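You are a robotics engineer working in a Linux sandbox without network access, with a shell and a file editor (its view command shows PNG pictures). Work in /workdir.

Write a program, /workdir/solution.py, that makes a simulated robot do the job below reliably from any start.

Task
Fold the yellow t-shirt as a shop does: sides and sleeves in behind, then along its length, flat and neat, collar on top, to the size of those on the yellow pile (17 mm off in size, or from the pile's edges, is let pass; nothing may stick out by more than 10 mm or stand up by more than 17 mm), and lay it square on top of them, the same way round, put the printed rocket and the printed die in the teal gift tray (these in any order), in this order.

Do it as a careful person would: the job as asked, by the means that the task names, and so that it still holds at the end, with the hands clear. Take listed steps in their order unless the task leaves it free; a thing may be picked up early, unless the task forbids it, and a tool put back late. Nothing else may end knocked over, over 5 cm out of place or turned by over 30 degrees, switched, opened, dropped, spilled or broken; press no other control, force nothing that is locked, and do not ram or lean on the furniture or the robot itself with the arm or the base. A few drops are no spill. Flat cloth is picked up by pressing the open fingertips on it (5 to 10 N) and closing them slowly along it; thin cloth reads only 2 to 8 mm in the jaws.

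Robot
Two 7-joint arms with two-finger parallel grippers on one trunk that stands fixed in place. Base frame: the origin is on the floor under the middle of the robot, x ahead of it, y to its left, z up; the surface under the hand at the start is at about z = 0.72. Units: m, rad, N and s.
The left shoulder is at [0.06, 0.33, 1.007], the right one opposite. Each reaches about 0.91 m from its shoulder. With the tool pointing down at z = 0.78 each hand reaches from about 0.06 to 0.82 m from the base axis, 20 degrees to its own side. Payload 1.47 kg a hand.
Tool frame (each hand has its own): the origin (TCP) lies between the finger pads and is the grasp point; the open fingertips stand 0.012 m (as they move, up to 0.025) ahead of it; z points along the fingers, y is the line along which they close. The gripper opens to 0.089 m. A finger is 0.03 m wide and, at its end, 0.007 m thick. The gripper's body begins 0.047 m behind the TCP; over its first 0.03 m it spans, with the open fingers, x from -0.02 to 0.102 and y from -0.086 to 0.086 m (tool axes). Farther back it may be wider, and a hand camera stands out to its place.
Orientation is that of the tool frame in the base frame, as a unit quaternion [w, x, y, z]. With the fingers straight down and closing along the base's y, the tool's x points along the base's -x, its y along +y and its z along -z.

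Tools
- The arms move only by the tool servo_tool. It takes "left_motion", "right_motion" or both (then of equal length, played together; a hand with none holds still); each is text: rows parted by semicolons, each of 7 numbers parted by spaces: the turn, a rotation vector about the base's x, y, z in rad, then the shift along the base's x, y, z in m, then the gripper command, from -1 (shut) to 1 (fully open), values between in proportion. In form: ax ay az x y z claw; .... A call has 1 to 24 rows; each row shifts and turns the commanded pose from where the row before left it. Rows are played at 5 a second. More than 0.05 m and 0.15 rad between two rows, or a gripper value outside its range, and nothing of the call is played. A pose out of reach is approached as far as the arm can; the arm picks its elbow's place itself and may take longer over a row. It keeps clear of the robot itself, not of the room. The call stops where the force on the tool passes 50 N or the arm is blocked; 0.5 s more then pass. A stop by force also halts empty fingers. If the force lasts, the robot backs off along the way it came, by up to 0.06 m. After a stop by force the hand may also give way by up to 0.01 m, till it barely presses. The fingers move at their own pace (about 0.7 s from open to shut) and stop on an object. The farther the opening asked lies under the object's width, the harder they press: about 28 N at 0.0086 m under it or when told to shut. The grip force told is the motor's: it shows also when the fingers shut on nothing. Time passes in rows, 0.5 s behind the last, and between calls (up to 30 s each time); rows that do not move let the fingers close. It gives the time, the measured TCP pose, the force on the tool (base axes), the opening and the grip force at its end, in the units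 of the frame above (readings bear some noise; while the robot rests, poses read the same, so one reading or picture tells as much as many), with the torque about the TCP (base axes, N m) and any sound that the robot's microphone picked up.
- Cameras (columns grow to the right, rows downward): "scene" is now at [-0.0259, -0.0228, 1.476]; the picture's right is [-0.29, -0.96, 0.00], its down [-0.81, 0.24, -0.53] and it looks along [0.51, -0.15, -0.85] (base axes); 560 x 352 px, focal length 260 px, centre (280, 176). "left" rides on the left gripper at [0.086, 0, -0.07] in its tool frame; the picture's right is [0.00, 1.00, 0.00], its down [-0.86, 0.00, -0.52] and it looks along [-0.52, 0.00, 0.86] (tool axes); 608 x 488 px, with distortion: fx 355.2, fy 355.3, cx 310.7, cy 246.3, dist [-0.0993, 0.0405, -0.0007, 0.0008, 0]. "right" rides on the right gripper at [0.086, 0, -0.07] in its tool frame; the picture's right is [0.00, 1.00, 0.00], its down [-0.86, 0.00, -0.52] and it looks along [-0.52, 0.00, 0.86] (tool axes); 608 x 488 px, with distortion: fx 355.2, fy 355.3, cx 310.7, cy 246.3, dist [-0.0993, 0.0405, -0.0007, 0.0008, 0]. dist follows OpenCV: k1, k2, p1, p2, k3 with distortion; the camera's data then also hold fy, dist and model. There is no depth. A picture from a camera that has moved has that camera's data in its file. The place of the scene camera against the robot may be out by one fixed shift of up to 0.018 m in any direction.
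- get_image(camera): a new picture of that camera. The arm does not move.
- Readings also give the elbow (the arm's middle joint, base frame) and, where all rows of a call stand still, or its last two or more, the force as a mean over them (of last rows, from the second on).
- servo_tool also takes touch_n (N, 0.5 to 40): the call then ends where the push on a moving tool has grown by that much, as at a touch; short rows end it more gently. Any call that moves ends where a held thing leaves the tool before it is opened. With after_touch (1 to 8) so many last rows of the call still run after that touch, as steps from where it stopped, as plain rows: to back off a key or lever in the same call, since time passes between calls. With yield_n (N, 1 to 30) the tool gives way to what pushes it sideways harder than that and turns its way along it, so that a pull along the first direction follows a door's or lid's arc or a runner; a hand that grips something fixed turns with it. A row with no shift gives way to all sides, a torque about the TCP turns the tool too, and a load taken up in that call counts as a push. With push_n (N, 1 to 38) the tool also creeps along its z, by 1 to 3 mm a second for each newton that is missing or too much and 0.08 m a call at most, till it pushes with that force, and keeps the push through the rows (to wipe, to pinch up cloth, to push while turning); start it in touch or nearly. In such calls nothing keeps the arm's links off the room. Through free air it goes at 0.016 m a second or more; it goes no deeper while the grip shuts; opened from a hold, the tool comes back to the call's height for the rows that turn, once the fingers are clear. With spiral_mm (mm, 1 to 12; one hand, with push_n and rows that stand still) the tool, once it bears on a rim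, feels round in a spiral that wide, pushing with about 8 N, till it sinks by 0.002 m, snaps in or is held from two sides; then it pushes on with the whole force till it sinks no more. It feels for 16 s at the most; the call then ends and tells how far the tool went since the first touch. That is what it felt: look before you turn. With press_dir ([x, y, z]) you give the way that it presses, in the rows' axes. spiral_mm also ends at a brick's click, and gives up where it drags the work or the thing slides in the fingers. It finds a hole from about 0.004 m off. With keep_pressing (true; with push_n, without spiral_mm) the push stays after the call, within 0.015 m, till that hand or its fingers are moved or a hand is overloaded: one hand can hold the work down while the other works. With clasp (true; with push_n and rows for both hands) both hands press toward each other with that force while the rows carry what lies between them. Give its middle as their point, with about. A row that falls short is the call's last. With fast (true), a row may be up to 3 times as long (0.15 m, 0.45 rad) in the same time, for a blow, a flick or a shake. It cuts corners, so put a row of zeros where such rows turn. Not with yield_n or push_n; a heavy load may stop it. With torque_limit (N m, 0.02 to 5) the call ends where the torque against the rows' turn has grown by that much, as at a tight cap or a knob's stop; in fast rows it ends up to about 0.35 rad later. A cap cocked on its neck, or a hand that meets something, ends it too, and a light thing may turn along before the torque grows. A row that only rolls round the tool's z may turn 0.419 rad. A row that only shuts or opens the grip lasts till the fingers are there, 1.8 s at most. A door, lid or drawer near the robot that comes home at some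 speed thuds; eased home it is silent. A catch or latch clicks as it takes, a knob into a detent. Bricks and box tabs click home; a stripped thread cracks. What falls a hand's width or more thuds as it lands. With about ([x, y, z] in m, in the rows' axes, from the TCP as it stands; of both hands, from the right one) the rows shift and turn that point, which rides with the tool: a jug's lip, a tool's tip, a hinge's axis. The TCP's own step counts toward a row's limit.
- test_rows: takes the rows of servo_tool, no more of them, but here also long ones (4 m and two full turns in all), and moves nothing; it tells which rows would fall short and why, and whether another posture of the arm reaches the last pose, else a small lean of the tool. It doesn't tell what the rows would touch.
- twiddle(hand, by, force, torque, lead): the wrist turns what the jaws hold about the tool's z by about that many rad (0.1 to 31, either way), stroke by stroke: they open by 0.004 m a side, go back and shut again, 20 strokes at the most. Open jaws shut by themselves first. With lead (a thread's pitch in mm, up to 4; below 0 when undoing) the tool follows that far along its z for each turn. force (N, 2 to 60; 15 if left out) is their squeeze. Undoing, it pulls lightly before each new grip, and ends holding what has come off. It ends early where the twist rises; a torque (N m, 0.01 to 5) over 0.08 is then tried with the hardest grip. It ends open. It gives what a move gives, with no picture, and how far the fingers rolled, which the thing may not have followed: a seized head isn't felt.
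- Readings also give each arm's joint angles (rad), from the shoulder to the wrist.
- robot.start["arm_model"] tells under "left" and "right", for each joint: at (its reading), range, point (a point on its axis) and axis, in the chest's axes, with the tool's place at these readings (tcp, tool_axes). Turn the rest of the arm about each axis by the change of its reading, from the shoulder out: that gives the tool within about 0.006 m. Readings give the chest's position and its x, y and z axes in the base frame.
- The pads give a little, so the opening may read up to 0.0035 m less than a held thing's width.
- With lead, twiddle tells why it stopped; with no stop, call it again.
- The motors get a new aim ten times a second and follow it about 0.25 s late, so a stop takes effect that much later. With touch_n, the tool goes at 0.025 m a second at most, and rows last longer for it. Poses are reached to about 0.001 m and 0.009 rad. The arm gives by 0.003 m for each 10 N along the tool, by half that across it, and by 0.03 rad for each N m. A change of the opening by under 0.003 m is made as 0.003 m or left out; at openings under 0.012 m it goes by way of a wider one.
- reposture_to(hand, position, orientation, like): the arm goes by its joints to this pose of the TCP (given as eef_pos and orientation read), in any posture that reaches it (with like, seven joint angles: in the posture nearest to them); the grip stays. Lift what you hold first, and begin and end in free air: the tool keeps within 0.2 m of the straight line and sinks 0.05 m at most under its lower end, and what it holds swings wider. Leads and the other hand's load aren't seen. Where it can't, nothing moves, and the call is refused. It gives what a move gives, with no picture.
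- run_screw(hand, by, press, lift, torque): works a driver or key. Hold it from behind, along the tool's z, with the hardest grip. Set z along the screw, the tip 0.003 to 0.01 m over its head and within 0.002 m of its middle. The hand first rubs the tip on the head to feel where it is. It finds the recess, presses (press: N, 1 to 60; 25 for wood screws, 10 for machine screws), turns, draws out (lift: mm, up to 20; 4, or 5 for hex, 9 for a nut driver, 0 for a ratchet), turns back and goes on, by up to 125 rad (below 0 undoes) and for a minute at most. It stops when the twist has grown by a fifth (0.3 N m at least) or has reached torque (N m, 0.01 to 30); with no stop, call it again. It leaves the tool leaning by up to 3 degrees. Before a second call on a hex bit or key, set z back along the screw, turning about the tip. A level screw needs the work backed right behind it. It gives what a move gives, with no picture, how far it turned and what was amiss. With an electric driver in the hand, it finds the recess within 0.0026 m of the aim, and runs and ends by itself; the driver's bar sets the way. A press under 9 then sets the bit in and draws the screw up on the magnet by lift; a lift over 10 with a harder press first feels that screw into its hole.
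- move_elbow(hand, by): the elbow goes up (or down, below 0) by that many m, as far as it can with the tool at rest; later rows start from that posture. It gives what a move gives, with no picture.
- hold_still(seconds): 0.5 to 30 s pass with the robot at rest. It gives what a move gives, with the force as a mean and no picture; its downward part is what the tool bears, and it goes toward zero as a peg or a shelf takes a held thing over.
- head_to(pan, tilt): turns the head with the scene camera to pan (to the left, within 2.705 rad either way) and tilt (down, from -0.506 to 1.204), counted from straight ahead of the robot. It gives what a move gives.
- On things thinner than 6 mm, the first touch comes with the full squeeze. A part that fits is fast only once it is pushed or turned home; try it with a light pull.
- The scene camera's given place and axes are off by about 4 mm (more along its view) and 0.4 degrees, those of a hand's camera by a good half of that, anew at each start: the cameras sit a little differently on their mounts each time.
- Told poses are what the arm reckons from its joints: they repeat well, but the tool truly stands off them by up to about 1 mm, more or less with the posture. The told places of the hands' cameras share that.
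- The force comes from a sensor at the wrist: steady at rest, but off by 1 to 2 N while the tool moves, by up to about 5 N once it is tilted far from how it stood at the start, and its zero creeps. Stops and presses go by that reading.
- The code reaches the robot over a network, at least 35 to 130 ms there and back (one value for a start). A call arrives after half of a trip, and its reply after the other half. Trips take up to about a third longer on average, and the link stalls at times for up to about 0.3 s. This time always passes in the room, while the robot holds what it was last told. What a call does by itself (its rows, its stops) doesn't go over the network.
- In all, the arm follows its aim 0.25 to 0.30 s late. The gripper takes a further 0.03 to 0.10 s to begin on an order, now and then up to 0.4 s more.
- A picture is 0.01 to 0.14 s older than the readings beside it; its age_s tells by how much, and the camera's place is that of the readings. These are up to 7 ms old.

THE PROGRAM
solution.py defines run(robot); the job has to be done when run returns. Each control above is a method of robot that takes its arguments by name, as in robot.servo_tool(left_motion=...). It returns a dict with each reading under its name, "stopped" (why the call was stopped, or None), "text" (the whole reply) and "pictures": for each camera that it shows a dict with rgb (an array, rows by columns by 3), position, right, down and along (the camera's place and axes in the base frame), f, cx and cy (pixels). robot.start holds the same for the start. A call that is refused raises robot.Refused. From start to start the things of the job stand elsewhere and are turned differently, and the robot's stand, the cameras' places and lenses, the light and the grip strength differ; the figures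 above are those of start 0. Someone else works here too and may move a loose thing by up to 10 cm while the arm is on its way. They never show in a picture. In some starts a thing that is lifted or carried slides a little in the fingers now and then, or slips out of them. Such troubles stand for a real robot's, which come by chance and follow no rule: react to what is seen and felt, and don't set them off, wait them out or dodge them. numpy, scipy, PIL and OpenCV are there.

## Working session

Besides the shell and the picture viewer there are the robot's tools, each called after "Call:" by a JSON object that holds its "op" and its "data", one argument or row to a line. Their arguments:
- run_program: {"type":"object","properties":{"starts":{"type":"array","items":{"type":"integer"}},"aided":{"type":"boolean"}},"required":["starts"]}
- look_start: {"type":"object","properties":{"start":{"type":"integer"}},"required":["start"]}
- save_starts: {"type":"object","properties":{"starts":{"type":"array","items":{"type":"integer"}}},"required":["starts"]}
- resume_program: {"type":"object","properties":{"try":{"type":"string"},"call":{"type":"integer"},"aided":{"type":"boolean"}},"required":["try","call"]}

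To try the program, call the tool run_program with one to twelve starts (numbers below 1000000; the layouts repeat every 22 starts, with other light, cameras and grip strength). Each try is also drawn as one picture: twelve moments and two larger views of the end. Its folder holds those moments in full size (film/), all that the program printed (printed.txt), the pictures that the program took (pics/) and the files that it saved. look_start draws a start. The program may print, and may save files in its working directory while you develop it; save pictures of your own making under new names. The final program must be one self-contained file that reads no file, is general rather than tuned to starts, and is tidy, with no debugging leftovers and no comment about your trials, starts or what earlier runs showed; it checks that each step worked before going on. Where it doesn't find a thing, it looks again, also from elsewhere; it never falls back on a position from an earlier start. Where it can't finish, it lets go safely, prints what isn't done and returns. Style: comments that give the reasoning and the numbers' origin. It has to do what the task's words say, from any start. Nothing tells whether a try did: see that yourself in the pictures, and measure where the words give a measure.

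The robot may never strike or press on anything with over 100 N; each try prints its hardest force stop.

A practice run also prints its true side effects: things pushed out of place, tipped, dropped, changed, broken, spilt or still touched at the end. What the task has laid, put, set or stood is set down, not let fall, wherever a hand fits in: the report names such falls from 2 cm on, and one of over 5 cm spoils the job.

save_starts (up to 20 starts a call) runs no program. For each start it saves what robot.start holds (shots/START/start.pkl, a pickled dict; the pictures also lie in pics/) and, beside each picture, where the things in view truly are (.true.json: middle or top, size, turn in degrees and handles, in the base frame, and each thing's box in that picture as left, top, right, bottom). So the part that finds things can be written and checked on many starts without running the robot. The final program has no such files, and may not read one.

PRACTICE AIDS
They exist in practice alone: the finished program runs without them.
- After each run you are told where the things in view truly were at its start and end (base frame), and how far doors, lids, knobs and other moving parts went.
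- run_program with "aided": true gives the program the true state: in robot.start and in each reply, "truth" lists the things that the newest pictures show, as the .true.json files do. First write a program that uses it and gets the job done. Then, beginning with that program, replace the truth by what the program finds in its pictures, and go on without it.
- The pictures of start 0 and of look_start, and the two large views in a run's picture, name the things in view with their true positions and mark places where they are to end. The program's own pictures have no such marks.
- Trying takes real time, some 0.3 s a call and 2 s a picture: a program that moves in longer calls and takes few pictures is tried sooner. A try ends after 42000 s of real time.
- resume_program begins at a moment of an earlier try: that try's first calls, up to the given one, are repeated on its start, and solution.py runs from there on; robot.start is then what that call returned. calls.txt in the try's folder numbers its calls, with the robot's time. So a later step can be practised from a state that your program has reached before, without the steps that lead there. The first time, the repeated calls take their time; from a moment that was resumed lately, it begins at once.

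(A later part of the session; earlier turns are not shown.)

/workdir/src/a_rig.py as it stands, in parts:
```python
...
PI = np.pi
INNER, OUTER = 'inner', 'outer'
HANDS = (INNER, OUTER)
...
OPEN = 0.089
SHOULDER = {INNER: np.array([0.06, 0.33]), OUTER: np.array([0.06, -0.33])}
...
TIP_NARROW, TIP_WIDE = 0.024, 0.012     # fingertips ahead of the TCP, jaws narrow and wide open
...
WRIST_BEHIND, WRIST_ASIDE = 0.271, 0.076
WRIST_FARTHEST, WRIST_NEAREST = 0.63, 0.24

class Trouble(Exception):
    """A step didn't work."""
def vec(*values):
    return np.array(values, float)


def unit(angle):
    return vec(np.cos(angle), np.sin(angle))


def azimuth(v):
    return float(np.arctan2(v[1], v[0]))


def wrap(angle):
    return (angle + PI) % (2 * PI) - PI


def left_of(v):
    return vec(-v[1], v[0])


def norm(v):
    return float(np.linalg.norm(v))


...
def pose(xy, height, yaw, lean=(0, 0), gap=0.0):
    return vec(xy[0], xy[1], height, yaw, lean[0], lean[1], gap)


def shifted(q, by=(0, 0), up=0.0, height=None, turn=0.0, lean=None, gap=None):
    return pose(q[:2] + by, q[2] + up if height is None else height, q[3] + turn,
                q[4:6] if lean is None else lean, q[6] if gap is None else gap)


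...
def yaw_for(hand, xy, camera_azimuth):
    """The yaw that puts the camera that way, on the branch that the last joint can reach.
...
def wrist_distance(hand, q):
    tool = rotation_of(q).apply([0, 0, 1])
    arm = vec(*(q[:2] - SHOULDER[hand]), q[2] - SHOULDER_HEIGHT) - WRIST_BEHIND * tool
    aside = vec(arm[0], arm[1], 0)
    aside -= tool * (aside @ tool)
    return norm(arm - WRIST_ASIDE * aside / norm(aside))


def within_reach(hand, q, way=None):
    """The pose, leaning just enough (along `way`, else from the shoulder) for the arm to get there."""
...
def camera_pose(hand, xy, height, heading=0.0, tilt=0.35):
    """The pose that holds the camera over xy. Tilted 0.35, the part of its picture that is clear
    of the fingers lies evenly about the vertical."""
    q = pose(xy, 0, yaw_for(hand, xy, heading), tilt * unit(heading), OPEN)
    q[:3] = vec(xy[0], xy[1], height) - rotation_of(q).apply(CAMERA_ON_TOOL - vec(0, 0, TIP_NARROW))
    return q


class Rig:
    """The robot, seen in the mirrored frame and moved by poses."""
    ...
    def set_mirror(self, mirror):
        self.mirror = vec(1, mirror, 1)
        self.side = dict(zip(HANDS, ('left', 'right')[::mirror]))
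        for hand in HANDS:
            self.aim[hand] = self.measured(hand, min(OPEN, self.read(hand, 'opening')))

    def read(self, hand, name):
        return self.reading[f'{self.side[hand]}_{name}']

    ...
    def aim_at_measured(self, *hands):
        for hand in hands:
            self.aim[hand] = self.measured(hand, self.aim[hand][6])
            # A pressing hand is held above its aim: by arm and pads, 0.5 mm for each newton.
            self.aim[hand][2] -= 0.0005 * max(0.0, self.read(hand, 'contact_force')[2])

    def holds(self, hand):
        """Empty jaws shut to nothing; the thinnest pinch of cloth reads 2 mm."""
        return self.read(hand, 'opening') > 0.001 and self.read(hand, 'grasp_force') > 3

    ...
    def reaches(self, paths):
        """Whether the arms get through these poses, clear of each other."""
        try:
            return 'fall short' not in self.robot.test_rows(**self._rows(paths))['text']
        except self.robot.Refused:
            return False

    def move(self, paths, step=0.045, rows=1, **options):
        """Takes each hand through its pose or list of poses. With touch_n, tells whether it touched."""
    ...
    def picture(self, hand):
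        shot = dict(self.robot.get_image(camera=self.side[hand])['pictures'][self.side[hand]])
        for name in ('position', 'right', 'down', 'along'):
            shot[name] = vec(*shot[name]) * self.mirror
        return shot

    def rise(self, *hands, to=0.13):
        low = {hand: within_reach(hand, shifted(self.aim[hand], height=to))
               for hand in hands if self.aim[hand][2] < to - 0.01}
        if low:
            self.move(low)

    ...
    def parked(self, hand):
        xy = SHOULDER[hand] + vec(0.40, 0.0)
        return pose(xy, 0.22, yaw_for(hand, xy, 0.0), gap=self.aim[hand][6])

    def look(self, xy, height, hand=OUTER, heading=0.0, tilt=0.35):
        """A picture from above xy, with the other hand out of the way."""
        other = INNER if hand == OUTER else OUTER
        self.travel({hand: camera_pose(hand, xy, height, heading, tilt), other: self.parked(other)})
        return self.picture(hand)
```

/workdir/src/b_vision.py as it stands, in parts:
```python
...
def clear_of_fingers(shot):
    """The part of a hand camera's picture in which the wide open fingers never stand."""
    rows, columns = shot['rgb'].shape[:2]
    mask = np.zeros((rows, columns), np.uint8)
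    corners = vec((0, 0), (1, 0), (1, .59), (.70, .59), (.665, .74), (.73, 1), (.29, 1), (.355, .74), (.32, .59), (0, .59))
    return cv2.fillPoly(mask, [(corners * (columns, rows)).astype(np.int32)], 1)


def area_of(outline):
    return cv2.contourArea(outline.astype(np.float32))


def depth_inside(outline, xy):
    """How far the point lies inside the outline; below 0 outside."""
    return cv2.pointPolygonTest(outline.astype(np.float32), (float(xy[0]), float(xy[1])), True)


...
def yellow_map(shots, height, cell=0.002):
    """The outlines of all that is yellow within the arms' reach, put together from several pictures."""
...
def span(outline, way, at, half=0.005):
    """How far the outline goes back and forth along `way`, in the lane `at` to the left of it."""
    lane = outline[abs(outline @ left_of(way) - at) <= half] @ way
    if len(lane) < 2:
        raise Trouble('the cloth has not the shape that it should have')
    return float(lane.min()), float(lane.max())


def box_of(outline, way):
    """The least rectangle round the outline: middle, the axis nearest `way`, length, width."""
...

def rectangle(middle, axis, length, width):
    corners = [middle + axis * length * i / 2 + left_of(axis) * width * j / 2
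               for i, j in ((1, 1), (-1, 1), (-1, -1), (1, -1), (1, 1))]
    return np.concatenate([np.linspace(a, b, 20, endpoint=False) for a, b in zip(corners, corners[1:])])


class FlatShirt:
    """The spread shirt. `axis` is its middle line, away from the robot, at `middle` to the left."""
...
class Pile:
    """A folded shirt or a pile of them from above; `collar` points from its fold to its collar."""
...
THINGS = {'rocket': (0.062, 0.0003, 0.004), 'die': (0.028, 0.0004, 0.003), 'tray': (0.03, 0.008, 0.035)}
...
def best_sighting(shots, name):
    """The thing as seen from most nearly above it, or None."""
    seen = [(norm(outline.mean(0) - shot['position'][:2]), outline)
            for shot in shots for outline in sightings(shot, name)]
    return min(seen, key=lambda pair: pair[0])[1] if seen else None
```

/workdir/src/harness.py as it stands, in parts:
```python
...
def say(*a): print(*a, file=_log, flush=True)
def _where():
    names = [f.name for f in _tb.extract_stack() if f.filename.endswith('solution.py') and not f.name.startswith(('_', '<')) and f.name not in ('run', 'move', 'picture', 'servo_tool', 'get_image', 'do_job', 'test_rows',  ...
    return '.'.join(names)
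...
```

View /workdir/tmp/a.png

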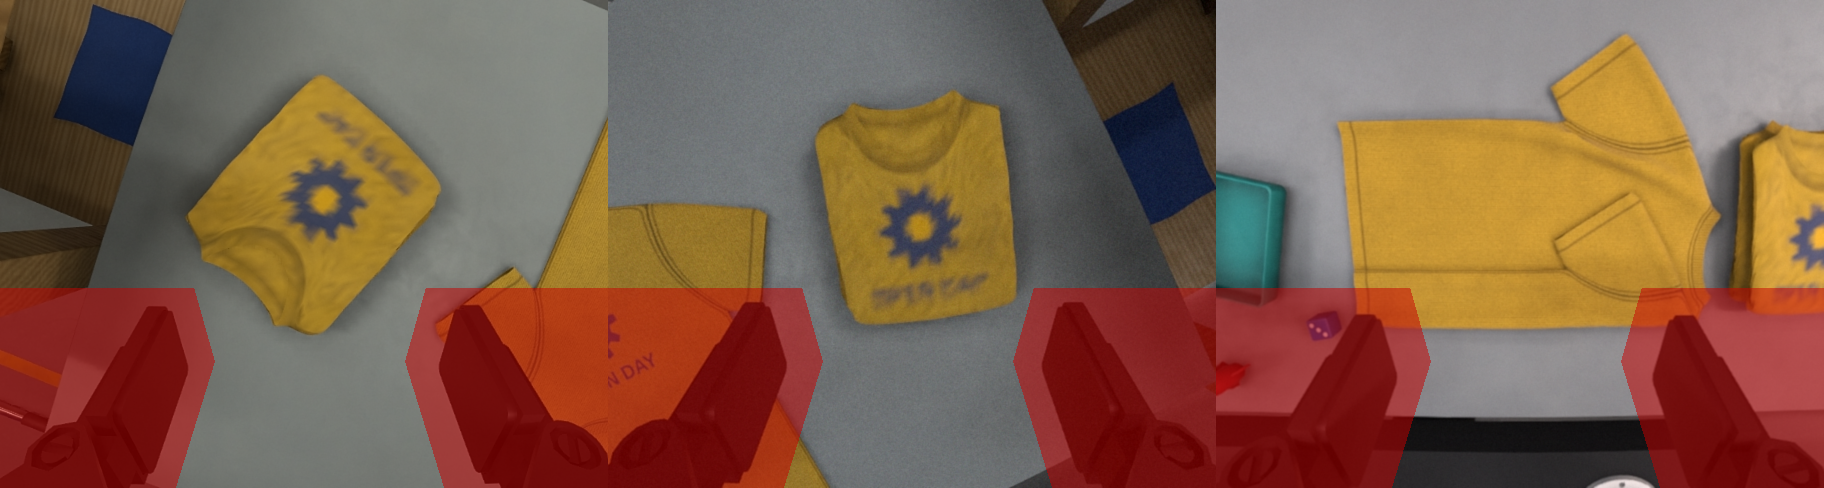

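```bash
cd /workdir/src; python3 - <<'E'
s=open('b_vision.py').read()
a=s.index("    mask = np.zeros((rows, columns), np.uint8)\n    corners"); b=s.index("def area_of")
s=s[:a]+'''    finger = vec((.20, .59), (.32, .59), (.35, .74), (.27, 1), (0, 1), (0, .87), (.11, .79))
    fingers = [(corners * (columns, rows)).astype(np.int32) for corners in (finger, (1.02, 0) + finger * (-1, 1))]
    return cv2.fillPoly(np.ones((rows, columns), np.uint8), fingers, 0)


'''+s[b:]
s=s.replace('''def rectangle(''','''def shift_onto(points, outline, guess):
    """The shift that lays the points on the outline, and how far off they stay on average."""
    for _ in range(30):
        gaps = outline[None] - (points + guess)[:, None]
        nearest = gaps[np.arange(len(points)), np.linalg.norm(gaps, axis=2).argmin(1)]
        guess = guess + 1.5 * nearest.mean(0)
    return guess, float(np.linalg.norm(nearest, axis=1).mean())


def rectangle(''')
open('b_vision.py','w').write(s)
s=open('a_rig.py').read()
s=s.replace("WRIST_FARTHEST, WRIST_NEAREST = 0.63, 0.24","WRIST_FARTHEST, WRIST_NEAREST = 0.633, 0.21")
open('a_rig.py','w').write(s)
E
cat > c_steps.py <<'E'

# -------------------------------------------------------------------------------- the table

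WIDTH = 0.186               # of the folded shirt: as the pile's, which is 0.189 by 0.229
PILE_TOP = 0.042
ROOM = {'pile': 0.025, 'die': 0.035, 'tray': 0.035, 'rocket': 0.06}     # kept free round the cloth
P = dict(line=0.095, d2=0.022, t2=0.1, rel2=0.3, d3=0.022, t3=0.1, drag3=0.14, h3=0.17, rel3=0.0, short3=0.009,
         d4=0.03, t4=0.3, rel4=0.0, ahead4=0.012, run4=0.01, back='push', pat=0, in3=0.019, in4=0.02)


class Layout:
    """Where everything lies, from four pictures by the hands' cameras."""

    def __init__(self, rig):
        for height, aside in ((0.52, 0.33), (0.56, 0.24), (0.48, 0.42)):
            shots = []
            for x, tilt in ((0.48, 0.2), (0.66, 0.5)):
                rig.travel({hand: camera_pose(hand, vec(x, aside * np.sign(SHOULDER[hand][1])), height, 0, tilt)
                            for hand in HANDS})
                shots += [rig.picture(hand) for hand in HANDS]
            if self.take_from(shots) and self.pile.mean(0)[1] > 0:
                rig.set_mirror(-int(rig.mirror[1]))
                for shot in shots:
                    shot.update({name: shot[name] * (1, -1, 1) for name in ('position', 'right', 'down', 'along')})
            if self.take_from(shots):
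                return
        raise Trouble('the spread shirt and the pile were not both found')

    def take_from(self, shots):
        outlines = sorted(yellow_map(shots, 0.004), key=area_of, reverse=True)
        # Spread out, the shirt covers four times what a folded one does.
        if len(outlines) < 2 or not 0.015 < area_of(outlines[1]) < 0.5 * area_of(outlines[0]):
            return False
        self.shirt = FlatShirt(outlines[0])
        near = outlines[1].mean(0)
        self.pile = max(yellow_map(shots, PILE_TOP / 2), key=lambda outline: depth_inside(outline, near))
        self.things = {name: best_sighting(shots, name) for name in THINGS}
        return True

    def obstacles(self):
        return {name: outline for name, outline in {**self.things, 'pile': self.pile}.items() if outline is not None}


def strain(hand, xy, height=0.0):
    """By how much the place lies outside what the hand reaches with its fingers straight down."""
    distance = wrist_distance(hand, pose(xy, height, 0))
    return max(0.0, distance - WRIST_FARTHEST, WRIST_NEAREST + 0.02 - distance)


def plan_place(shape, obstacles, collar_inner):
    """Where to lay the turned shirt: the middle of its fold line, and that line's way outward.

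    `shape` is its outline, along and across that line. It must keep clear of the other things,
    and lie so that the inner hand reaches the grips that follow.
    """
    cell, corner = 0.002, vec(-0.5, -0.3)
    free = cv2.fillPoly(np.ones((500, 500), np.uint8), [((shape - corner) / cell).astype(np.int32)], 0)
    clearance = cell * (cv2.distanceTransform(free, cv2.DIST_L2, 5) - cv2.distanceTransform(1 - free, cv2.DIST_L2, 5))
    inner_end = shape[:, 0].min()
    second_grip = shape[np.argmax(shape[:, 1])] if collar_inner else shape[np.argmax(shape @ (-1, 1))]

    def crowding(middle, along):
        total = 0.0
        for name, outline in obstacles.items():
            local = (outline[::3] - middle) @ np.stack([along, left_of(along)], 1)
            column, row = np.clip((local - corner) / cell, 0, 499).astype(int).T
            total += max(0.0, ROOM[name] - clearance[row, column].min())
        return total

    def cost(place):
        middle, along = place

        def at(s, t):
            return middle + along * s + left_of(along) * t
        return (20 * crowding(middle, along) + strain(INNER, at(*second_grip)) + strain(INNER, at(0, WIDTH - 0.02))
                + strain(OUTER, at(-inner_end, -0.04)) + strain(OUTER, at(0, 0.02))
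                + 0.4 * abs(at(inner_end, WIDTH / 2)[1] - 0.04) + 0.06 * abs(along[0]) + 0.1 * abs(middle[0] - 0.35))

    best = min(((vec(x, y), unit(np.radians(angle))) for x in np.arange(0.33, 0.42, 0.015)
                for y in np.arange(-0.34, -0.1, 0.008) for angle in range(-100, -74, 5)), key=cost)
    return *best, crowding(*best)


# ------------------------------------------------------------------------------- pinching cloth

class Grip:
    """A pinch: one fingertip stays on the cloth at `anchor`, the other gathers `width` of cloth
    toward it, going the way `toward`. A tilt sets the gathering finger lower than the other."""

    def __init__(self, hand, anchor, toward, width, camera, tilt=0.0, thickness=0.004, lean=(0, 0)):
        self.toward, self.width, self.tilt = toward, width, tilt
        gap = width / np.cos(tilt)
        xy = anchor - toward * width / 2
        # It starts 3 mm over what either finger meets first; a finger's end is 7 mm thick.
        height = 0.003 + max(thickness - gap / 2 * np.sin(tilt), (gap / 2 + 0.007) * np.sin(tilt))
        q = pose(xy, height, yaw_for(hand, xy, camera), toward * tilt + lean, gap)
        # Leaning along the fingertips' edge keeps both of them on the cloth.
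        self.pose = within_reach(hand, q, left_of(toward))
        self.pose[2] += 0.015 * abs(self.pose[4:6] @ left_of(toward))

    def closed(self, q, part=1.0):
        travel = (self.width / 2 - 0.001) * part
        return shifted(q, self.toward * travel, up=travel * np.tan(self.tilt), gap=0)


def edge_grip(hand, edge, inward, depth, camera, **more):
    """A grip on an edge: the gathering finger starts on the table, 12 mm off it, and takes all layers."""
    return Grip(hand, edge + inward * depth, inward, depth + 0.012, camera, **more)


def hover(rig, grips):
    """Brings the hands over their grips; each comes in from its own side."""
    beside = {hand: shifted(grip.pose, (0, 0.1 * np.sign(SHOULDER[hand][1])), height=0.14)
              for hand, grip in grips.items()}
    rig.travel(beside)
    rig.move({hand: [within_reach(hand, shifted(grip.pose, height=0.11)), shifted(grip.pose, up=0.05)]
              for hand, grip in grips.items()})
    rig.aim_at_measured(*grips)


def pinch(rig, grips):
    """Presses with 7 N and closes slowly, then lifts a little. Raises Trouble unless every hand holds."""
    rig.move({hand: grip.pose for hand, grip in grips.items()}, step=0.03)
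    rig.move({hand: shifted(rig.aim[hand], up=-0.0005) for hand in grips}, rows=2, push_n=7)
    closing = {hand: [rig.aim[hand] + (grip.closed(rig.aim[hand], 0.95) - rig.aim[hand]) * i / 4 for i in range(1, 5)]
               + [grip.closed(rig.aim[hand], part) for part in (0.975, 1.0)] for hand, grip in grips.items()}
    rig.move(closing, push_n=7)
    rig.move({hand: shifted(rig.aim[hand], up=0.025) for hand in grips}, step=0.015)
    if not all(rig.holds(hand) for hand in grips):
        rig.move({hand: shifted(rig.aim[hand], up=-0.017) for hand in grips}, step=0.015)
        let_go(rig, {hand: -grip.toward for hand, grip in grips.items()})
        raise Missed('a pinch took no cloth')


class Missed(Trouble):
    """The cloth wasn't taken and lies as it did: the step can be tried again."""


def let_go(rig, ways):
    """Opens 25 mm and draws off low, so that the finger behind strokes the pinched edge down."""
    rig.move({hand: [shifted(rig.aim[hand], up=0.001 * i, gap=0.025 * i / 3) for i in (1, 2, 3)]
              + [within_reach(hand, shifted(rig.aim[hand], way * 0.035, up=0.02, gap=0.025))]
              for hand, way in ways.items()}, step=0.022)
    rig.rise(*ways)


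def carry(rig, paths, **options):
    rig.move({hand: [within_reach(hand, q) for q in path] for hand, path in paths.items()}, **options)
    if not all(rig.holds(hand) for hand in paths):
        raise Trouble('the cloth slipped from the fingers')


class Pair:
    """Both hands as one: they keep their distance, and their yaw against the line between them."""

    def __init__(self, rig):
        inner, outer = rig.aim[INNER], rig.aim[OUTER]
        self.middle, self.half = (inner[:2] + outer[:2]) / 2, norm(outer[:2] - inner[:2]) / 2
        self.angle = azimuth(outer[:2] - inner[:2])
        self.yaws = {INNER: inner[3], OUTER: outer[3]}

    def paths(self, *stations):
        """Each station: middle, height, angle of the line from the inner hand to the outer, lean, splay."""
        return {hand: [pose(middle + sign * self.half * unit(angle), height, self.yaws[hand] + wrap(angle - self.angle),
                            lean - sign * splay * unit(angle)) for middle, height, angle, lean, splay in stations]
                for hand, sign in ((INNER, -1), (OUTER, 1))}


NO_LEAN = vec(0, 0)


# ---------------------------------------------------------------------------------- the folds

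def take_fold_line(rig, shirt, points):
    """Pinches the spread shirt at both points. If the far one is out of reach, or the arms would
    meet there, the inner hand first draws the shirt nearer by its own."""
    def grip(hand, point):
        return Grip(hand, point - 0.02 * shirt.inward, -shirt.inward, 0.04, azimuth(shirt.axis))

    def seen_at(hand, point, guess):
        patch = shirt.outline[np.linalg.norm(shirt.outline - point, axis=1) < 0.11]
        rig.travel({hand: camera_pose(hand, point + guess - vec(0.02, 0), 0.34, 0, 0.5)})
        outline = yellow_outline(rig.picture(hand), shirt.centre + guess, 0.004)
        shift, misfit = shift_onto(patch, outline, guess)
        if misfit > 0.012:
            raise Trouble('the shirt does not lie flat where it is to be pinched')
        return point + shift

    grips = {hand: grip(hand, point) for hand, point in points.items()}
    if strain(OUTER, points[OUTER]) < 0.02 and points[INNER][1] > -0.135:
        hover(rig, grips)
        pinch(rig, grips)
        return
    rig.travel({OUTER: shifted(rig.parked(OUTER), (0, -0.1))})
    hover(rig, {INNER: grips[INNER]})
    pinch(rig, {INNER: grips[INNER]})
    draw = vec(0, 0)
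    while strain(OUTER, points[OUTER] + draw) > 0 and (points[INNER] + draw)[0] > 0.30:
        draw -= 0.005 * shirt.axis
    # The wrist leans to its own side, out from under the other forearm.
    lean = vec(0, -np.clip((-0.08 - points[INNER][1]) * 4, 0, 0.6))
    carry(rig, {INNER: [shifted(rig.aim[INNER], draw, height=0.02, lean=lean)]}, step=0.025)
    far = {OUTER: grip(OUTER, seen_at(OUTER, points[OUTER], draw))}
    hover(rig, far)
    pinch(rig, far)


def turn_over(rig, layout):
    """Lays the shirt on its face with the first side folded onto its back; gives its middle and
    its way outward."""
    shirt = layout.shirt
    line = shirt.middle + P['line']
    near, far = span(shirt.outline, shirt.axis, line)
    points = {INNER: shirt.axis * (near + 0.02) + shirt.inward * line,
              OUTER: shirt.axis * (far - 0.02) + shirt.inward * line}
    across = line - shirt.outline @ shirt.inward
    hang = across.max()
    # On the folded side the hands need 0.07 to draw off.
    shape = np.stack([shirt.outline @ shirt.axis - (near + far) / 2, np.where(across > 0, across, -0.07)], 1)
    middle, along, crowding = plan_place(shape, layout.obstacles(), not shirt.collar_far)
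    say('PLAN', middle, np.degrees(azimuth(along)), 'crowding', crowding, 'hang', hang)
    away, angle = left_of(along), azimuth(along)

    take_fold_line(rig, shirt, points)
    pair = Pair(rig)
    end = middle - 0.018 * away      # the fold comes to lie that far behind the fingertips
    top = end + away * (hang + 0.036)
    carry(rig, pair.paths((pair.middle, 0.05, pair.angle, NO_LEAN, 0),
                          (pair.middle + 0.25 * (top - pair.middle) + (0, -0.03), hang, -0.6, vec(0.25, -0.1), 0),
                          (top, hang - 0.014, angle, 0.7 * away, 0)))
    # Coming down at 45 degrees lays the cloth out behind the hands, neither dragged nor heaped.
    carry(rig, pair.paths((end + 0.03 * away, 0.03, angle, NO_LEAN, 0), (end + 0.015 * away, 0.02, angle, NO_LEAN, 0),
                          (end, 0.013, angle, NO_LEAN, 0)))
    let_go(rig, {hand: -away for hand in HANDS})
    return middle, along


def fit_side(outline, along, first, last, side):
    """The near (0) or far (1) side of the cloth between two places along it: a point and its way."""
    away = left_of(along)
    s = np.linspace(first, last, 12)
    t = [span(outline, away, -at)[side] for at in s]
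    slope, start = np.polyfit(s, t, 1)
    return along * s.mean() + away * (start + slope * s.mean()), unit(azimuth(along) + np.arctan(slope))


def arc(q, end, height, rise, lean):
    """Half a turn of a flap: from q up by `rise` and over to `end`."""
    path = []
    for angle in np.linspace(0, PI, 9)[1:]:
        part = (1 - np.cos(angle)) / 2
        path.append(shifted(q, (end - q[:2]) * part, up=(height - q[2]) * part + rise * abs(np.sin(angle)) ** 0.8,
                            lean=q[4:6] + (lean - q[4:6]) * part))
    return path


def fold_second_side(rig, middle, along, collar_inner):
    """Turns the far side and its sleeve over the back, by the hem's corner and the sleeve's tip."""
    centre = middle + left_of(along) * 0.16
    outline = yellow_outline(rig.look(centre + vec(-0.01, 0), 0.5, heading=azimuth(left_of(along))), centre, 0.007)
    s = outline @ along
    fold, along = fit_side(outline, along, s.min() + 0.06, s.max() - 0.06, 0)
    away = left_of(along)
    to_hem = along if collar_inner else -along
    hem = span(outline, to_hem, (fold + away * 0.21) @ left_of(to_hem), 0.01)[1]
    corner = to_hem * (hem - 0.017) + away * span(outline, away, to_hem * (hem - 0.017) @ left_of(away))[1]
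    tip = outline[np.argmax(outline @ away)] + 0.006 * to_hem
    say('OP2', 'fold', fold, np.degrees(azimuth(along)), 'corner', corner, (corner - fold) @ away, 'tip', tip, (tip - fold) @ away)
    if not (0.22 < (corner - fold) @ away < 0.28 and 0.30 < (tip - fold) @ away < 0.38):
        raise Trouble('the turned shirt does not lie flat')
    hem_hand, sleeve_hand = (OUTER, INNER) if collar_inner else (INNER, OUTER)
    # The cameras face each other: that way the last joints stay in the middle of their range.
    camera = {INNER: azimuth(along), OUTER: azimuth(-along)}
    grips = {hem_hand: edge_grip(hem_hand, corner, -away, P['d2'], camera[hem_hand], tilt=P['t2']),
             sleeve_hand: edge_grip(sleeve_hand, tip - 0.002 * away, -away, P['d2'] + 0.002, camera[sleeve_hand], tilt=P['t2'])}
    hover(rig, grips)
    pinch(rig, grips)
    paths = {}
    for hand, slack in ((hem_hand, 0.006), (sleeve_hand, 0.018)):
        q = rig.aim[hand]
        flap = (q[:2] - fold) @ away - WIDTH - 0.003
        paths[hand] = arc(q, q[:2] - away * (2 * flap - slack), 0.016 if hand == hem_hand else 0.022,
                          0.55 * flap - 0.012, away * P['rel2'])
    carry(rig, paths)
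    let_go(rig, {hand: -away for hand in HANDS})
    return fold + away * WIDTH / 2, along


def fold_in_length(rig, middle, along, collar_inner):
    """Turns the inner end over onto the outer one; gives the middle of the result and its way outward."""
    outline = yellow_outline(rig.look(middle + vec(0.01, 0), 0.42, heading=azimuth(left_of(along))), middle, 0.008)
    s = outline @ along
    (near, near_way), (far, far_way) = (fit_side(outline, along, s.min() + 0.05, s.max() - 0.05, side) for side in (0, 1))
    middle, along = (near + far) / 2, unit(azimuth(near_way + far_way))
    away = left_of(along)
    width = (far - near) @ away
    say('OP3', 'middle', middle, np.degrees(azimuth(along)), 'width', width, 'taper', np.degrees(azimuth(far_way) - azimuth(near_way)), 'len', np.ptp(s))
    sides = span(outline, away, -(s.min() + 0.045))
    lanes = {INNER: sides[1] - P['in3'], OUTER: sides[0] + P['in3']}
    edges = {hand: along * span(outline, along, lane)[0] + away * lane for hand, lane in lanes.items()}
    camera = {INNER: azimuth(away), OUTER: azimuth(-away)}
    grips = {hand: edge_grip(hand, edges[hand], along, P['d3'], camera[hand], tilt=P['t3'], thickness=0.008)
             for hand in HANDS}
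    hover(rig, grips)
    pinch(rig, grips)
    pair = Pair(rig)
    start, angle = pair.middle, pair.angle

    def station(ahead, height, lean=0.0, splay=0.0, base=start):
        return base + along * ahead, height, angle, along * lean, splay

    # Drawing the shirt inward first brings its outer end within the inner hand's reach.
    carry(rig, pair.paths(station(-0.01, 0.07), station(-0.06, 0.135, 0, 0.1), station(-P['drag3'], P['h3'], 0, 0.15)), step=0.035)
    carry(rig, pair.paths(station(-0.09, 0.215, 0, 0.1), station(0.0, 0.2), station(0.1, 0.11)), step=0.04)
    goal = start + along * 0.2
    outline = yellow_outline(rig.picture(INNER), goal - along * 0.04, 0.008)
    other = yellow_outline(rig.picture(OUTER), goal - along * 0.04, 0.008)
    ends = [span(o, along, start @ away + t)[1] for o, t in ((outline, 0.072), (other, -0.072))]
    sides = (span(other, away, -(np.mean(ends) - 0.04))[0], span(outline, away, -(np.mean(ends) - 0.04))[1])
    say('OP3 outer end', ends, 'nominal', goal @ along, 'sides', sides, 'hands', start @ away)
    goal = along * (np.mean(ends) - P['short3']) + away * np.mean(sides)
    carry(rig, pair.paths(station(-0.03, 0.05, -P['rel3'] / 2, 0, goal), station(0, 0.026, -P['rel3'], 0, goal)), step=0.03)
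    let_go(rig, {hand: along for hand in HANDS})
    return goal - along * 0.1, along


# ----------------------------------------------------------------------------------- the pile

def see_pile(rig, near, height=PILE_TOP - 0.008):
    """The pile from straight above, where its sides add nothing to its outline."""
    for _ in range(3):
        shot = rig.look(near, 0.38, heading=azimuth(near - SHOULDER[OUTER]), tilt=0.45)
        pile = Pile(shot, near, height)
        if norm(pile.middle - near) < 0.025:
            break
        near = pile.middle
    say('PILE', pile.middle, np.degrees(azimuth(pile.collar)), pile.length, pile.width, 'print', (pile.print - pile.middle) @ pile.collar, (pile.print - pile.middle) @ left_of(pile.collar))
    return pile


def plan_station(pile, obstacles):
    """Where the pile is to stand for the laying: its middle and the way of its collar."""
    facing = np.sign(pile.collar[0])

    def cost(place):
        middle, axis = place
        gaps = abs((obstacles - middle) @ np.stack([axis, left_of(axis)], 1)) - (pile.length / 2, pile.width / 2)
        total = 20 * max(0.0, 0.025 - gaps.max(1).min())
        for end, height in ((facing, 0.26), (-facing, 0.06)):
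            total += strain(INNER, middle + axis * 0.115 * end + left_of(axis) * 0.075, height) * (1 if height < 0.1 else 0.4)
            total += strain(OUTER, middle + axis * 0.15 * end - left_of(axis) * 0.075, height) * (1 if height < 0.1 else 0.4)
        return total + 0.08 * abs(wrap(azimuth(axis * facing) - azimuth(pile.collar))) + 0.03 * norm(middle - pile.middle)

    middle, axis = min(((vec(x, y), unit(np.radians(angle))) for x in np.arange(0.42, 0.53, 0.02)
                        for y in np.arange(-0.46, -0.26, 0.008) for angle in range(-10, 26, 5)), key=cost)
    return middle, axis * facing


def draw_pile(rig, pile, middle, collar, top=PILE_TOP, force=8):
    """Slides the pile with the open fingertips pressed on its top: cloth holds better on cloth and
    on the pads than on the table. Gives where it then stands."""
    turn = wrap(azimuth(collar) - azimuth(pile.collar))
    heading = azimuth((pile.middle + middle) / 2 - SHOULDER[OUTER]) - turn / 2
    touching = top - (TIP_NARROW - TIP_WIDE)
    q = within_reach(OUTER, pose(pile.middle, touching + 0.012, yaw_for(OUTER, pile.middle, heading), gap=OPEN))
    rig.travel({OUTER: q})
    rig.move({OUTER: q})
    if not rig.move({OUTER: shifted(q, up=-0.045)}, step=0.01, touch_n=2):
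        raise Trouble('the top of the pile was not felt')
    rig.move({OUTER: shifted(rig.aim[OUTER], up=-0.0005)}, rows=2, push_n=force)
    way = middle - pile.middle
    # The pads and the arm give by some 6 mm before the pile follows.
    rig.move({OUTER: shifted(rig.aim[OUTER], way * (1 + 0.006 / max(norm(way), 0.006)), turn=turn)},
             step=0.022, rows=abs(turn) / 0.05 + 1, push_n=force)
    rig.rise(OUTER, to=0.15)


def push_pile(rig, middle, way, half, distance, turn):
    """Pushes the pile at its foot with both open fingers, `distance` along `way`, turning it on the
    way. `half` is from its middle to the pushed side. Gives where the fingertips ended."""
    def pusher(part, back=0.0):
        heading = unit(azimuth(way) + turn * part)
        centre = middle + unit(azimuth(way) + turn * part / 2) * distance * part
        # The fingers lead with their tips, which keeps the hand off the shirt on top. 15 mm is half
        # a finger's width; the height leaves 5 mm under the lower corner of the tips.
        lean = 0.3 if way @ (middle - SHOULDER[OUTER]) > 0 else 0.1
        return pose(centre - heading * (half + 0.015 + back), 0.005 + 0.015 * lean - (TIP_NARROW - TIP_WIDE),
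                    yaw + turn * part, heading * lean, OPEN)

    ahead = azimuth(way) + turn / 2
    if np.cos(ahead - azimuth(middle - SHOULDER[OUTER])) < -0.5:
        ahead += PI
    yaw = yaw_for(OUTER, middle, ahead) - turn / 2
    start = within_reach(OUTER, pusher(0, 0.03), way)
    rig.travel({OUTER: start})
    rig.move({OUTER: start}, step=0.03)
    rig.move({OUTER: [within_reach(OUTER, q, way) for q in [pusher(0, 0.012)] + [pusher(i / 4) for i in range(5)]
                      + [pusher(1, 0.02)]]}, step=0.02)
    rig.rise(OUTER, to=0.15)


def return_pile(rig, pile, home):
    """Pushes the pile back to where it stood: along its length, then outward."""
    stack = PILE_TOP + 0.012
    for _ in range(3):
        turn = wrap(azimuth(home.collar) - azimuth(pile.collar))
        rest = home.middle - pile.middle
        if norm(rest) < 0.008:
            break
        if P['back'] != 'push':
            draw_pile(rig, pile, home.middle, home.collar, PILE_TOP + 0.03, P['back'])
            pile = see_pile(rig, home.middle, stack)
            continue
        # Each push takes the share of the turn that its length is of the whole way.
        share = 0.5
        for _ in range(5):
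            chords = np.stack([unit(azimuth(pile.collar) + turn * share / 2),
                               left_of(unit(azimuth(pile.collar) + turn * (1 + share) / 2))], 1)
            lengthwise, sideways = np.linalg.solve(chords, rest)
            share = abs(lengthwise) / (abs(lengthwise) + abs(sideways))
        if norm(rest) < 0.05:
            turn = 0.0
        middle, collar = pile.middle, pile.collar
        if abs(lengthwise) > 0.005:
            push_pile(rig, middle, collar * np.sign(lengthwise), home.length / 2 + 0.003, abs(lengthwise), turn * share)
            middle, collar = middle + chords[:, 0] * lengthwise, unit(azimuth(collar) + turn * share)
        if abs(sideways) > 0.005:
            push_pile(rig, middle, left_of(collar) * np.sign(sideways), home.width / 2 + 0.003, abs(sideways), turn * (1 - share))
        pile = see_pile(rig, home.middle, stack)
    return pile


def see_package(rig, middle, along):
    outline = yellow_outline(rig.look(middle + vec(0.02, 0), 0.36, heading=azimuth(left_of(along)), tilt=0.4), middle, 0.015)
    box = box_of(outline, along)
    say('PACKAGE', box[0], np.degrees(azimuth(box[1])), box[2:], 'fill', area_of(outline) / box[2] / box[3])
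    return outline, box


def lay_on_pile(rig, outline, box, pile):
    """Lifts the folded shirt by the corners of its fold and lays it on the pile, collar first."""
    _, along, length, _ = box
    away = left_of(along)
    sides = span(outline, away, -((outline @ along).min() + 0.025))
    lanes = {INNER: sides[0] + P['in4'], OUTER: sides[1] - P['in4']}
    edges = {hand: along * span(outline, along, lane)[0] + away * lane for hand, lane in lanes.items()}
    camera = {INNER: azimuth(-away), OUTER: azimuth(away)}
    for splay in (0.04, 0.08, 0.12, 0.16, 0.2):
        grips = {hand: edge_grip(hand, edges[hand], along, P['d4'], camera[hand], tilt=P['t4'], thickness=0.018,
                                 lean=away * splay * (1 if hand == INNER else -1)) for hand in HANDS}
        if splay == 0.04:
            rig.travel({hand: shifted(grip.pose, (0, 0.12 * np.sign(SHOULDER[hand][1])), height=0.14)
                        for hand, grip in grips.items()})
        if rig.reaches({hand: [shifted(grip.pose, height=0.11), grip.pose, grip.closed(grip.pose)]
                        for hand, grip in grips.items()}):
            break
    hover(rig, grips)
    pinch(rig, grips)
    pair = Pair(rig)
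    hang = length - 0.6 * P['d4']
    way = -pile.collar
    angle = azimuth(left_of(pile.collar) * -np.sign(pile.collar[0]))
    end = pile.middle + way * (length / 2 - P['ahead4'])
    top = end - way * (hang + P['run4'])
    lifted = pair.middle + along * 0.09
    clear = PILE_TOP + hang + 0.035
    carry(rig, pair.paths((pair.middle + along * 0.01, 0.08, pair.angle, along * 0.1, 0.15),
                          (lifted, clear - 0.03, pair.angle - 0.2, NO_LEAN, 0.15),
                          ((lifted + top) / 2, clear, (pair.angle + angle) / 2 - 0.2, NO_LEAN, 0.08),
                          (top, clear, angle, NO_LEAN, 0.03)), step=0.035)
    rig.picture(OUTER)
    carry(rig, pair.paths((top + way * 0.005, PILE_TOP + hang + 0.005, angle, NO_LEAN, 0),
                          (top + way * hang * 0.55, PILE_TOP + hang * 0.6, angle, NO_LEAN, 0),
                          (end - way * 0.03, PILE_TOP + 0.055, angle, -way * P['rel4'] / 2, 0),
                          (end, PILE_TOP + 0.018, angle, -way * P['rel4'], 0)), step=0.03)
    rig.picture(OUTER)
    let_go(rig, {hand: way for hand in HANDS})


def attempt(step, *arguments, tries=3):
    for left in range(tries - 1, -1, -1):
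        try:
            return step(*arguments)
        except Missed:
            if not left:
                raise


def shirt_onto_pile(rig):
    layout = Layout(rig)
    say('LAYOUT', 'mirror', rig.mirror[1], 'centre', layout.shirt.centre, np.degrees(azimuth(layout.shirt.axis)), layout.shirt.lopsided, layout.shirt.collar_far,
        {name: outline.mean(0) for name, outline in layout.obstacles().items()})
    collar_inner = not layout.shirt.collar_far
    place = turn_over(rig, layout)
    place = attempt(fold_second_side, rig, *place, collar_inner)
    place = attempt(fold_in_length, rig, *place, collar_inner)
    outline, box = see_package(rig, *place)
    home = see_pile(rig, layout.pile.mean(0))
    station = plan_station(home, outline)
    say('STATION', station)
    draw_pile(rig, home, *station)
    pile = see_pile(rig, station[0])
    lay_on_pile(rig, outline, box, pile)
    stack = see_pile(rig, pile.middle, PILE_TOP + 0.012)
    side_view(rig, pile)
    return_pile(rig, pile, home)
    return layout


def side_view(rig, pile):
    xy = pile.middle + vec(0, 0.26)
    rig.travel({OUTER: pose(xy, 0.13, yaw_for(OUTER, xy, -PI / 2), (0, -0.9), OPEN)})
    rig.move({OUTER: shifted(rig.aim[OUTER], (0, -0.06), height=0.05, lean=(0, -1.25))})
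    rig.picture(OUTER)


def run(robot):
    rig = Rig(robot)
    try:
        layout = shirt_onto_pile(rig)
        for name, outline in layout.things.items():
            rig.look(outline.mean(0), 0.22, INNER, azimuth(outline.mean(0) - SHOULDER[INNER]), 0.45)
    except Trouble as trouble:
        print('Not done:', trouble)
        _tb.print_exc(file=_log)
E
cat > dry.py <<'E'

# ---- dry run: all motions 0.085 higher, synthetic outlines
_tcp = tcp_of; _meas = Rig.measured; LIFT = [0.0]
def tcp_of(q): return _tcp(q) + vec(0, 0, LIFT[0])
def _m(self, hand, gap=0.0):
    q = _meas(self, hand, gap); q[2] -= LIFT[0]; return q
Rig.measured = _m
_move = Rig.move
def _dry_move(self, paths, step=0.045, rows=1, **o):
    if 'touch_n' in o: return True
    return _move(self, paths, 0.045, 1)
Rig.move = _dry_move
Rig.holds = lambda self, hand: True
S = {}
_plan = plan_place
def plan_place(shape, obstacles, collar_inner):
    m, a, c = _plan(shape, obstacles, collar_inner)
    S['shape'] = shape; S['m'] = m; S['a'] = a
    return m, a, c
_L = Layout.__init__
def _Li(self, rig):
    _L(self, rig); S['layout'] = self; S['rig'] = rig
    S['home'] = Pile(rig.look(self.pile.mean(0), 0.38, heading=azimuth(self.pile.mean(0) - SHOULDER[OUTER]), tilt=0.45), self.pile.mean(0), 0.034)
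    for name, outline in self.things.items():
        if outline is not None: rig.look(outline.mean(0), 0.22, INNER, azimuth(outline.mean(0) - SHOULDER[INNER]), 0.45)
    rig.travel({h: rig.parked(h) for h in HANDS})
    LIFT[0] = 0.075; rig.aim_at_measured(*HANDS)
    Rig.picture = lambda self, hand: None
    global yellow_outline
    yellow_outline = _fake
Layout.__init__ = _Li
def _dense(p): return np.concatenate([np.linspace(a, b, 6, endpoint=False) for a, b in zip(p, np.roll(p, -1, 0))])
def _fake(shot, near, height):
    w = _where(); m, a = S['m'], S['a']; sh = S['shape']
    def at(p): return m + p[:, :1] * a + p[:, 1:] * left_of(a)
    s0 = sh[:, 0].min()
    if 'seen_at' in w: return S['layout'].shirt.outline + near - S['layout'].shirt.centre
    if 'second' in w: return at(np.stack([sh[:, 0], np.maximum(sh[:, 1], 0)], 1))
    if 'fold_in_length' in w and not S.get('strip'):
        S['strip'] = 1; return at(_dense(rectangle(vec(s0 + 0.22, 0.093), unit(0), 0.44, 0.186)))
    return at(_dense(rectangle(vec(s0 + 0.112, 0.093), unit(0), 0.224, 0.186)))
import copy as _copy
_draw = draw_pile
def draw_pile(rig, pile, middle, collar, *a):
    _draw(rig, pile, middle, collar, *a); S['now'] = (middle, collar)
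def see_pile(rig, near, height=0):
    rig.look(near, 0.38, heading=azimuth(near - SHOULDER[OUTER]), tilt=0.45)
    p = _copy.copy(S['home'])
    if 'now' in S and 'return' not in _where(): p.middle, p.collar = S['now']
    return p
E
cd ..; cat src/a_rig.py src/b_vision.py src/c_steps.py src/harness.py src/dry.py > solution.py; python3 -m py_compile solution.py
```

```text
(no output)
```

Call:
{"op": "run_program", "data": {
  "starts": [2,7,17,16,11,4],
  "aided": true
}}

```text
start 2: the program ran to its end; ended at 164 s after 81 calls; force stops 0; side effects: none; picture: runs/009_start2/film.png
truly, at the start (base frame, m): yellow t-shirt middle [0.59, 0.104, 0.722], its own corners (two of the hem, then the upper outer ends) [[0.821, -0.063, 0.722], [0.822, 0.27, 0.722], [0.476, 0.356, 0.723], [0.475, -0.148, 0.723]], the middle of its top edge [0.387, 0.104, 0.722], 100% lying open; printed rocket middle [0.675, -0.381, 0.751], turned -133.0 degrees; teal gift tray top [0.494, -0.249, 0.724], turned 72.0 degrees; printed die middle [0.7, -0.171, 0.734], turned 22.0 degrees; teal gift tray middle [0.494, -0.249, 0.735], turned 72.0 degrees
truly, at the end (base frame, m): yellow t-shirt middle [0.59, 0.104, 0.722], its own corners (two of the hem, then the upper outer ends) [[0.821, -0.063, 0.722], [0.822, 0.27, 0.722], [0.476, 0.356, 0.723], [0.475, -0.148, 0.723]], the middle of its top edge [0.387, 0.104, 0.722], 100% lying open; folded yellow t-shirt middle [0.712, 0.476, 0.751], turned 118.0 degrees; folded yellow t-shirt middle [0.705, 0.472, 0.73], turned 116.0 degrees
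Not done: an arm cannot get where it is needed

start 7: the program ran to its end; ended at 159 s after 81 calls; force stops 0; side effects: none; picture: runs/009_start7/film.png
truly, at the start (base frame, m): yellow t-shirt middle [0.626, -0.239, 0.722], its own corners (two of the hem, then the upper outer ends) [[0.401, -0.064, 0.722], [0.389, -0.397, 0.722], [0.731, -0.495, 0.723], [0.75, 0.009, 0.723]], the middle of its top edge [0.829, -0.247, 0.722], 100% lying open; printed rocket middle [0.43, 0.232, 0.751], turned -167.0 degrees; teal gift tray top [0.566, 0.166, 0.724], turned -90.0 degrees; printed die middle [0.397, 0.003, 0.734], turned 22.0 degrees; teal gift tray middle [0.566, 0.166, 0.735], turned -90.0 degrees
truly, at the end (base frame, m): yellow t-shirt middle [0.626, -0.239, 0.722], its own corners (two of the hem, then the upper outer ends) [[0.401, -0.064, 0.722], [0.389, -0.397, 0.722], [0.731, -0.495, 0.723], [0.75, 0.009, 0.723]], the middle of its top edge [0.829, -0.247, 0.722], 100% lying open; printed rocket middle [0.43, 0.232, 0.751], turned -167.0 degrees; teal gift tray top [0.566, 0.166, 0.724], turned -90.0 degrees; printed die middle [0.397, 0.003, 0.734], turned 22.0 degrees
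Not done: an arm cannot get where it is needed

start 17: the program ran to its end; ended at 161 s after 82 calls; force stops 0; side effects: none; picture: runs/009_start17/film.png
truly, at the start (base frame, m): yellow t-shirt middle [0.628, 0.298, 0.722], its own corners (two of the hem, then the upper outer ends) [[0.869, 0.146, 0.722], [0.849, 0.478, 0.722], [0.498, 0.542, 0.723], [0.529, 0.039, 0.723]], the middle of its top edge [0.425, 0.285, 0.722], 100% lying open; printed rocket middle [0.67, -0.054, 0.751], turned -35.0 degrees; teal gift tray top [0.445, -0.041, 0.724], turned 78.0 degrees; printed die middle [0.714, 0.015, 0.734], turned 31.0 degrees; teal gift tray middle [0.445, -0.041, 0.735], turned 78.0 degrees
truly, at the end (base frame, m): yellow t-shirt middle [0.628, 0.298, 0.722], its own corners (two of the hem, then the upper outer ends) [[0.869, 0.146, 0.722], [0.849, 0.478, 0.722], [0.498, 0.542, 0.723], [0.529, 0.039, 0.723]], the middle of its top edge [0.425, 0.285, 0.722], 100% lying open; teal gift tray top [0.445, -0.041, 0.724], turned 78.0 degrees
Not done: an arm cannot get where it is needed

start 16: the program ran to its end; ended at 149 s after 81 calls; force stops 0; side effects: none; picture: runs/009_start16/film.png
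truly, at the start (base frame, m): yellow t-shirt middle [0.679, 0.131, 0.722], its own corners (two of the hem, then the upper outer ends) [[0.914, -0.031, 0.722], [0.907, 0.302, 0.722], [0.559, 0.381, 0.723], [0.569, -0.124, 0.723]], the middle of its top edge [0.476, 0.127, 0.722], 100% lying open; printed rocket middle [0.711, -0.183, 0.751], turned 158.0 degrees; teal gift tray top [0.588, -0.238, 0.724], turned 94.0 degrees; printed die middle [0.744, -0.108, 0.734], turned -54.0 degrees; teal gift tray middle [0.588, -0.238, 0.735], turned 94.0 degrees
truly, at the end (base frame, m): yellow t-shirt middle [0.679, 0.131, 0.722], its own corners (two of the hem, then the upper outer ends) [[0.914, -0.031, 0.722], [0.907, 0.302, 0.722], [0.559, 0.381, 0.723], [0.569, -0.124, 0.723]], the middle of its top edge [0.476, 0.127, 0.722], 100% lying open; teal gift tray top [0.588, -0.238, 0.724], turned 94.0 degrees
Not done: an arm cannot get where it is needed

start 11: the program ran to its end; ended at 140 s after 72 calls; force stops 0; side effects: none; picture: runs/009_start11/film.png
truly, at the start (base frame, m): yellow t-shirt middle [0.546, -0.2, 0.722], its own corners (two of the hem, then the upper outer ends) [[0.315, -0.033, 0.722], [0.315, -0.366, 0.722], [0.661, -0.452, 0.723], [0.661, 0.053, 0.723]], the middle of its top edge [0.749, -0.2, 0.722], 100% lying open; printed rocket middle [0.312, 0.064, 0.751], turned -137.0 degrees; teal gift tray top [0.603, 0.189, 0.724], turned -111.0 degrees; printed die middle [0.424, 0.038, 0.734], turned 105.0 degrees; teal gift tray middle [0.603, 0.189, 0.735], turned -111.0 degrees
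truly, at the end (base frame, m): yellow t-shirt middle [0.546, -0.2, 0.722], its own corners (two of the hem, then the upper outer ends) [[0.315, -0.033, 0.722], [0.315, -0.366, 0.722], [0.661, -0.452, 0.723], [0.661, 0.053, 0.723]], the middle of its top edge [0.749, -0.2, 0.722], 100% lying open; printed rocket middle [0.312, 0.064, 0.751], turned -137.0 degrees; teal gift tray top [0.603, 0.189, 0.724], turned -111.0 degrees; printed die middle [0.424, 0.038, 0.734], turned 105.0 degrees; folded yellow t-shirt middle [0.629, -0.604, 0.751], turned -118.0 degrees; folded yellow t-shirt middle [0.638, -0.601, 0.73], turned -121.0 degrees
Not done: an arm cannot get where it is needed

start 4: the program ran to its end; ended at 157 s after 82 calls; force stops 0; side effects: none; picture: runs/009_start4/film.png
truly, at the start (base frame, m): yellow t-shirt middle [0.607, 0.274, 0.722], its own corners (two of the hem, then the upper outer ends) [[0.848, 0.121, 0.722], [0.828, 0.454, 0.722], [0.477, 0.518, 0.723], [0.508, 0.015, 0.723]], the middle of its top edge [0.404, 0.261, 0.722], 100% lying open; printed rocket middle [0.648, -0.04, 0.751], turned 0.0 degrees; teal gift tray top [0.53, -0.119, 0.724], turned 11.0 degrees; printed die middle [0.669, 0.046, 0.734], turned -153.0 degrees; teal gift tray middle [0.53, -0.119, 0.735], turned 11.0 degrees
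truly, at the end (base frame, m): yellow t-shirt middle [0.607, 0.274, 0.722], its own corners (two of the hem, then the upper outer ends) [[0.848, 0.121, 0.722], [0.828, 0.454, 0.722], [0.477, 0.518, 0.723], [0.508, 0.015, 0.723]], the middle of its top edge [0.404, 0.261, 0.722], 100% lying open; printed rocket middle [0.648, -0.04, 0.751], turned 0.0 degrees; teal gift tray top [0.53, -0.119, 0.724], turned 11.0 degrees; printed die middle [0.669, 0.046, 0.734], turned -153.0 degrees; teal gift tray middle [0.53, -0.119, 0.735], turned 11.0 degrees
Not done: an arm cannot get where it is needed
```

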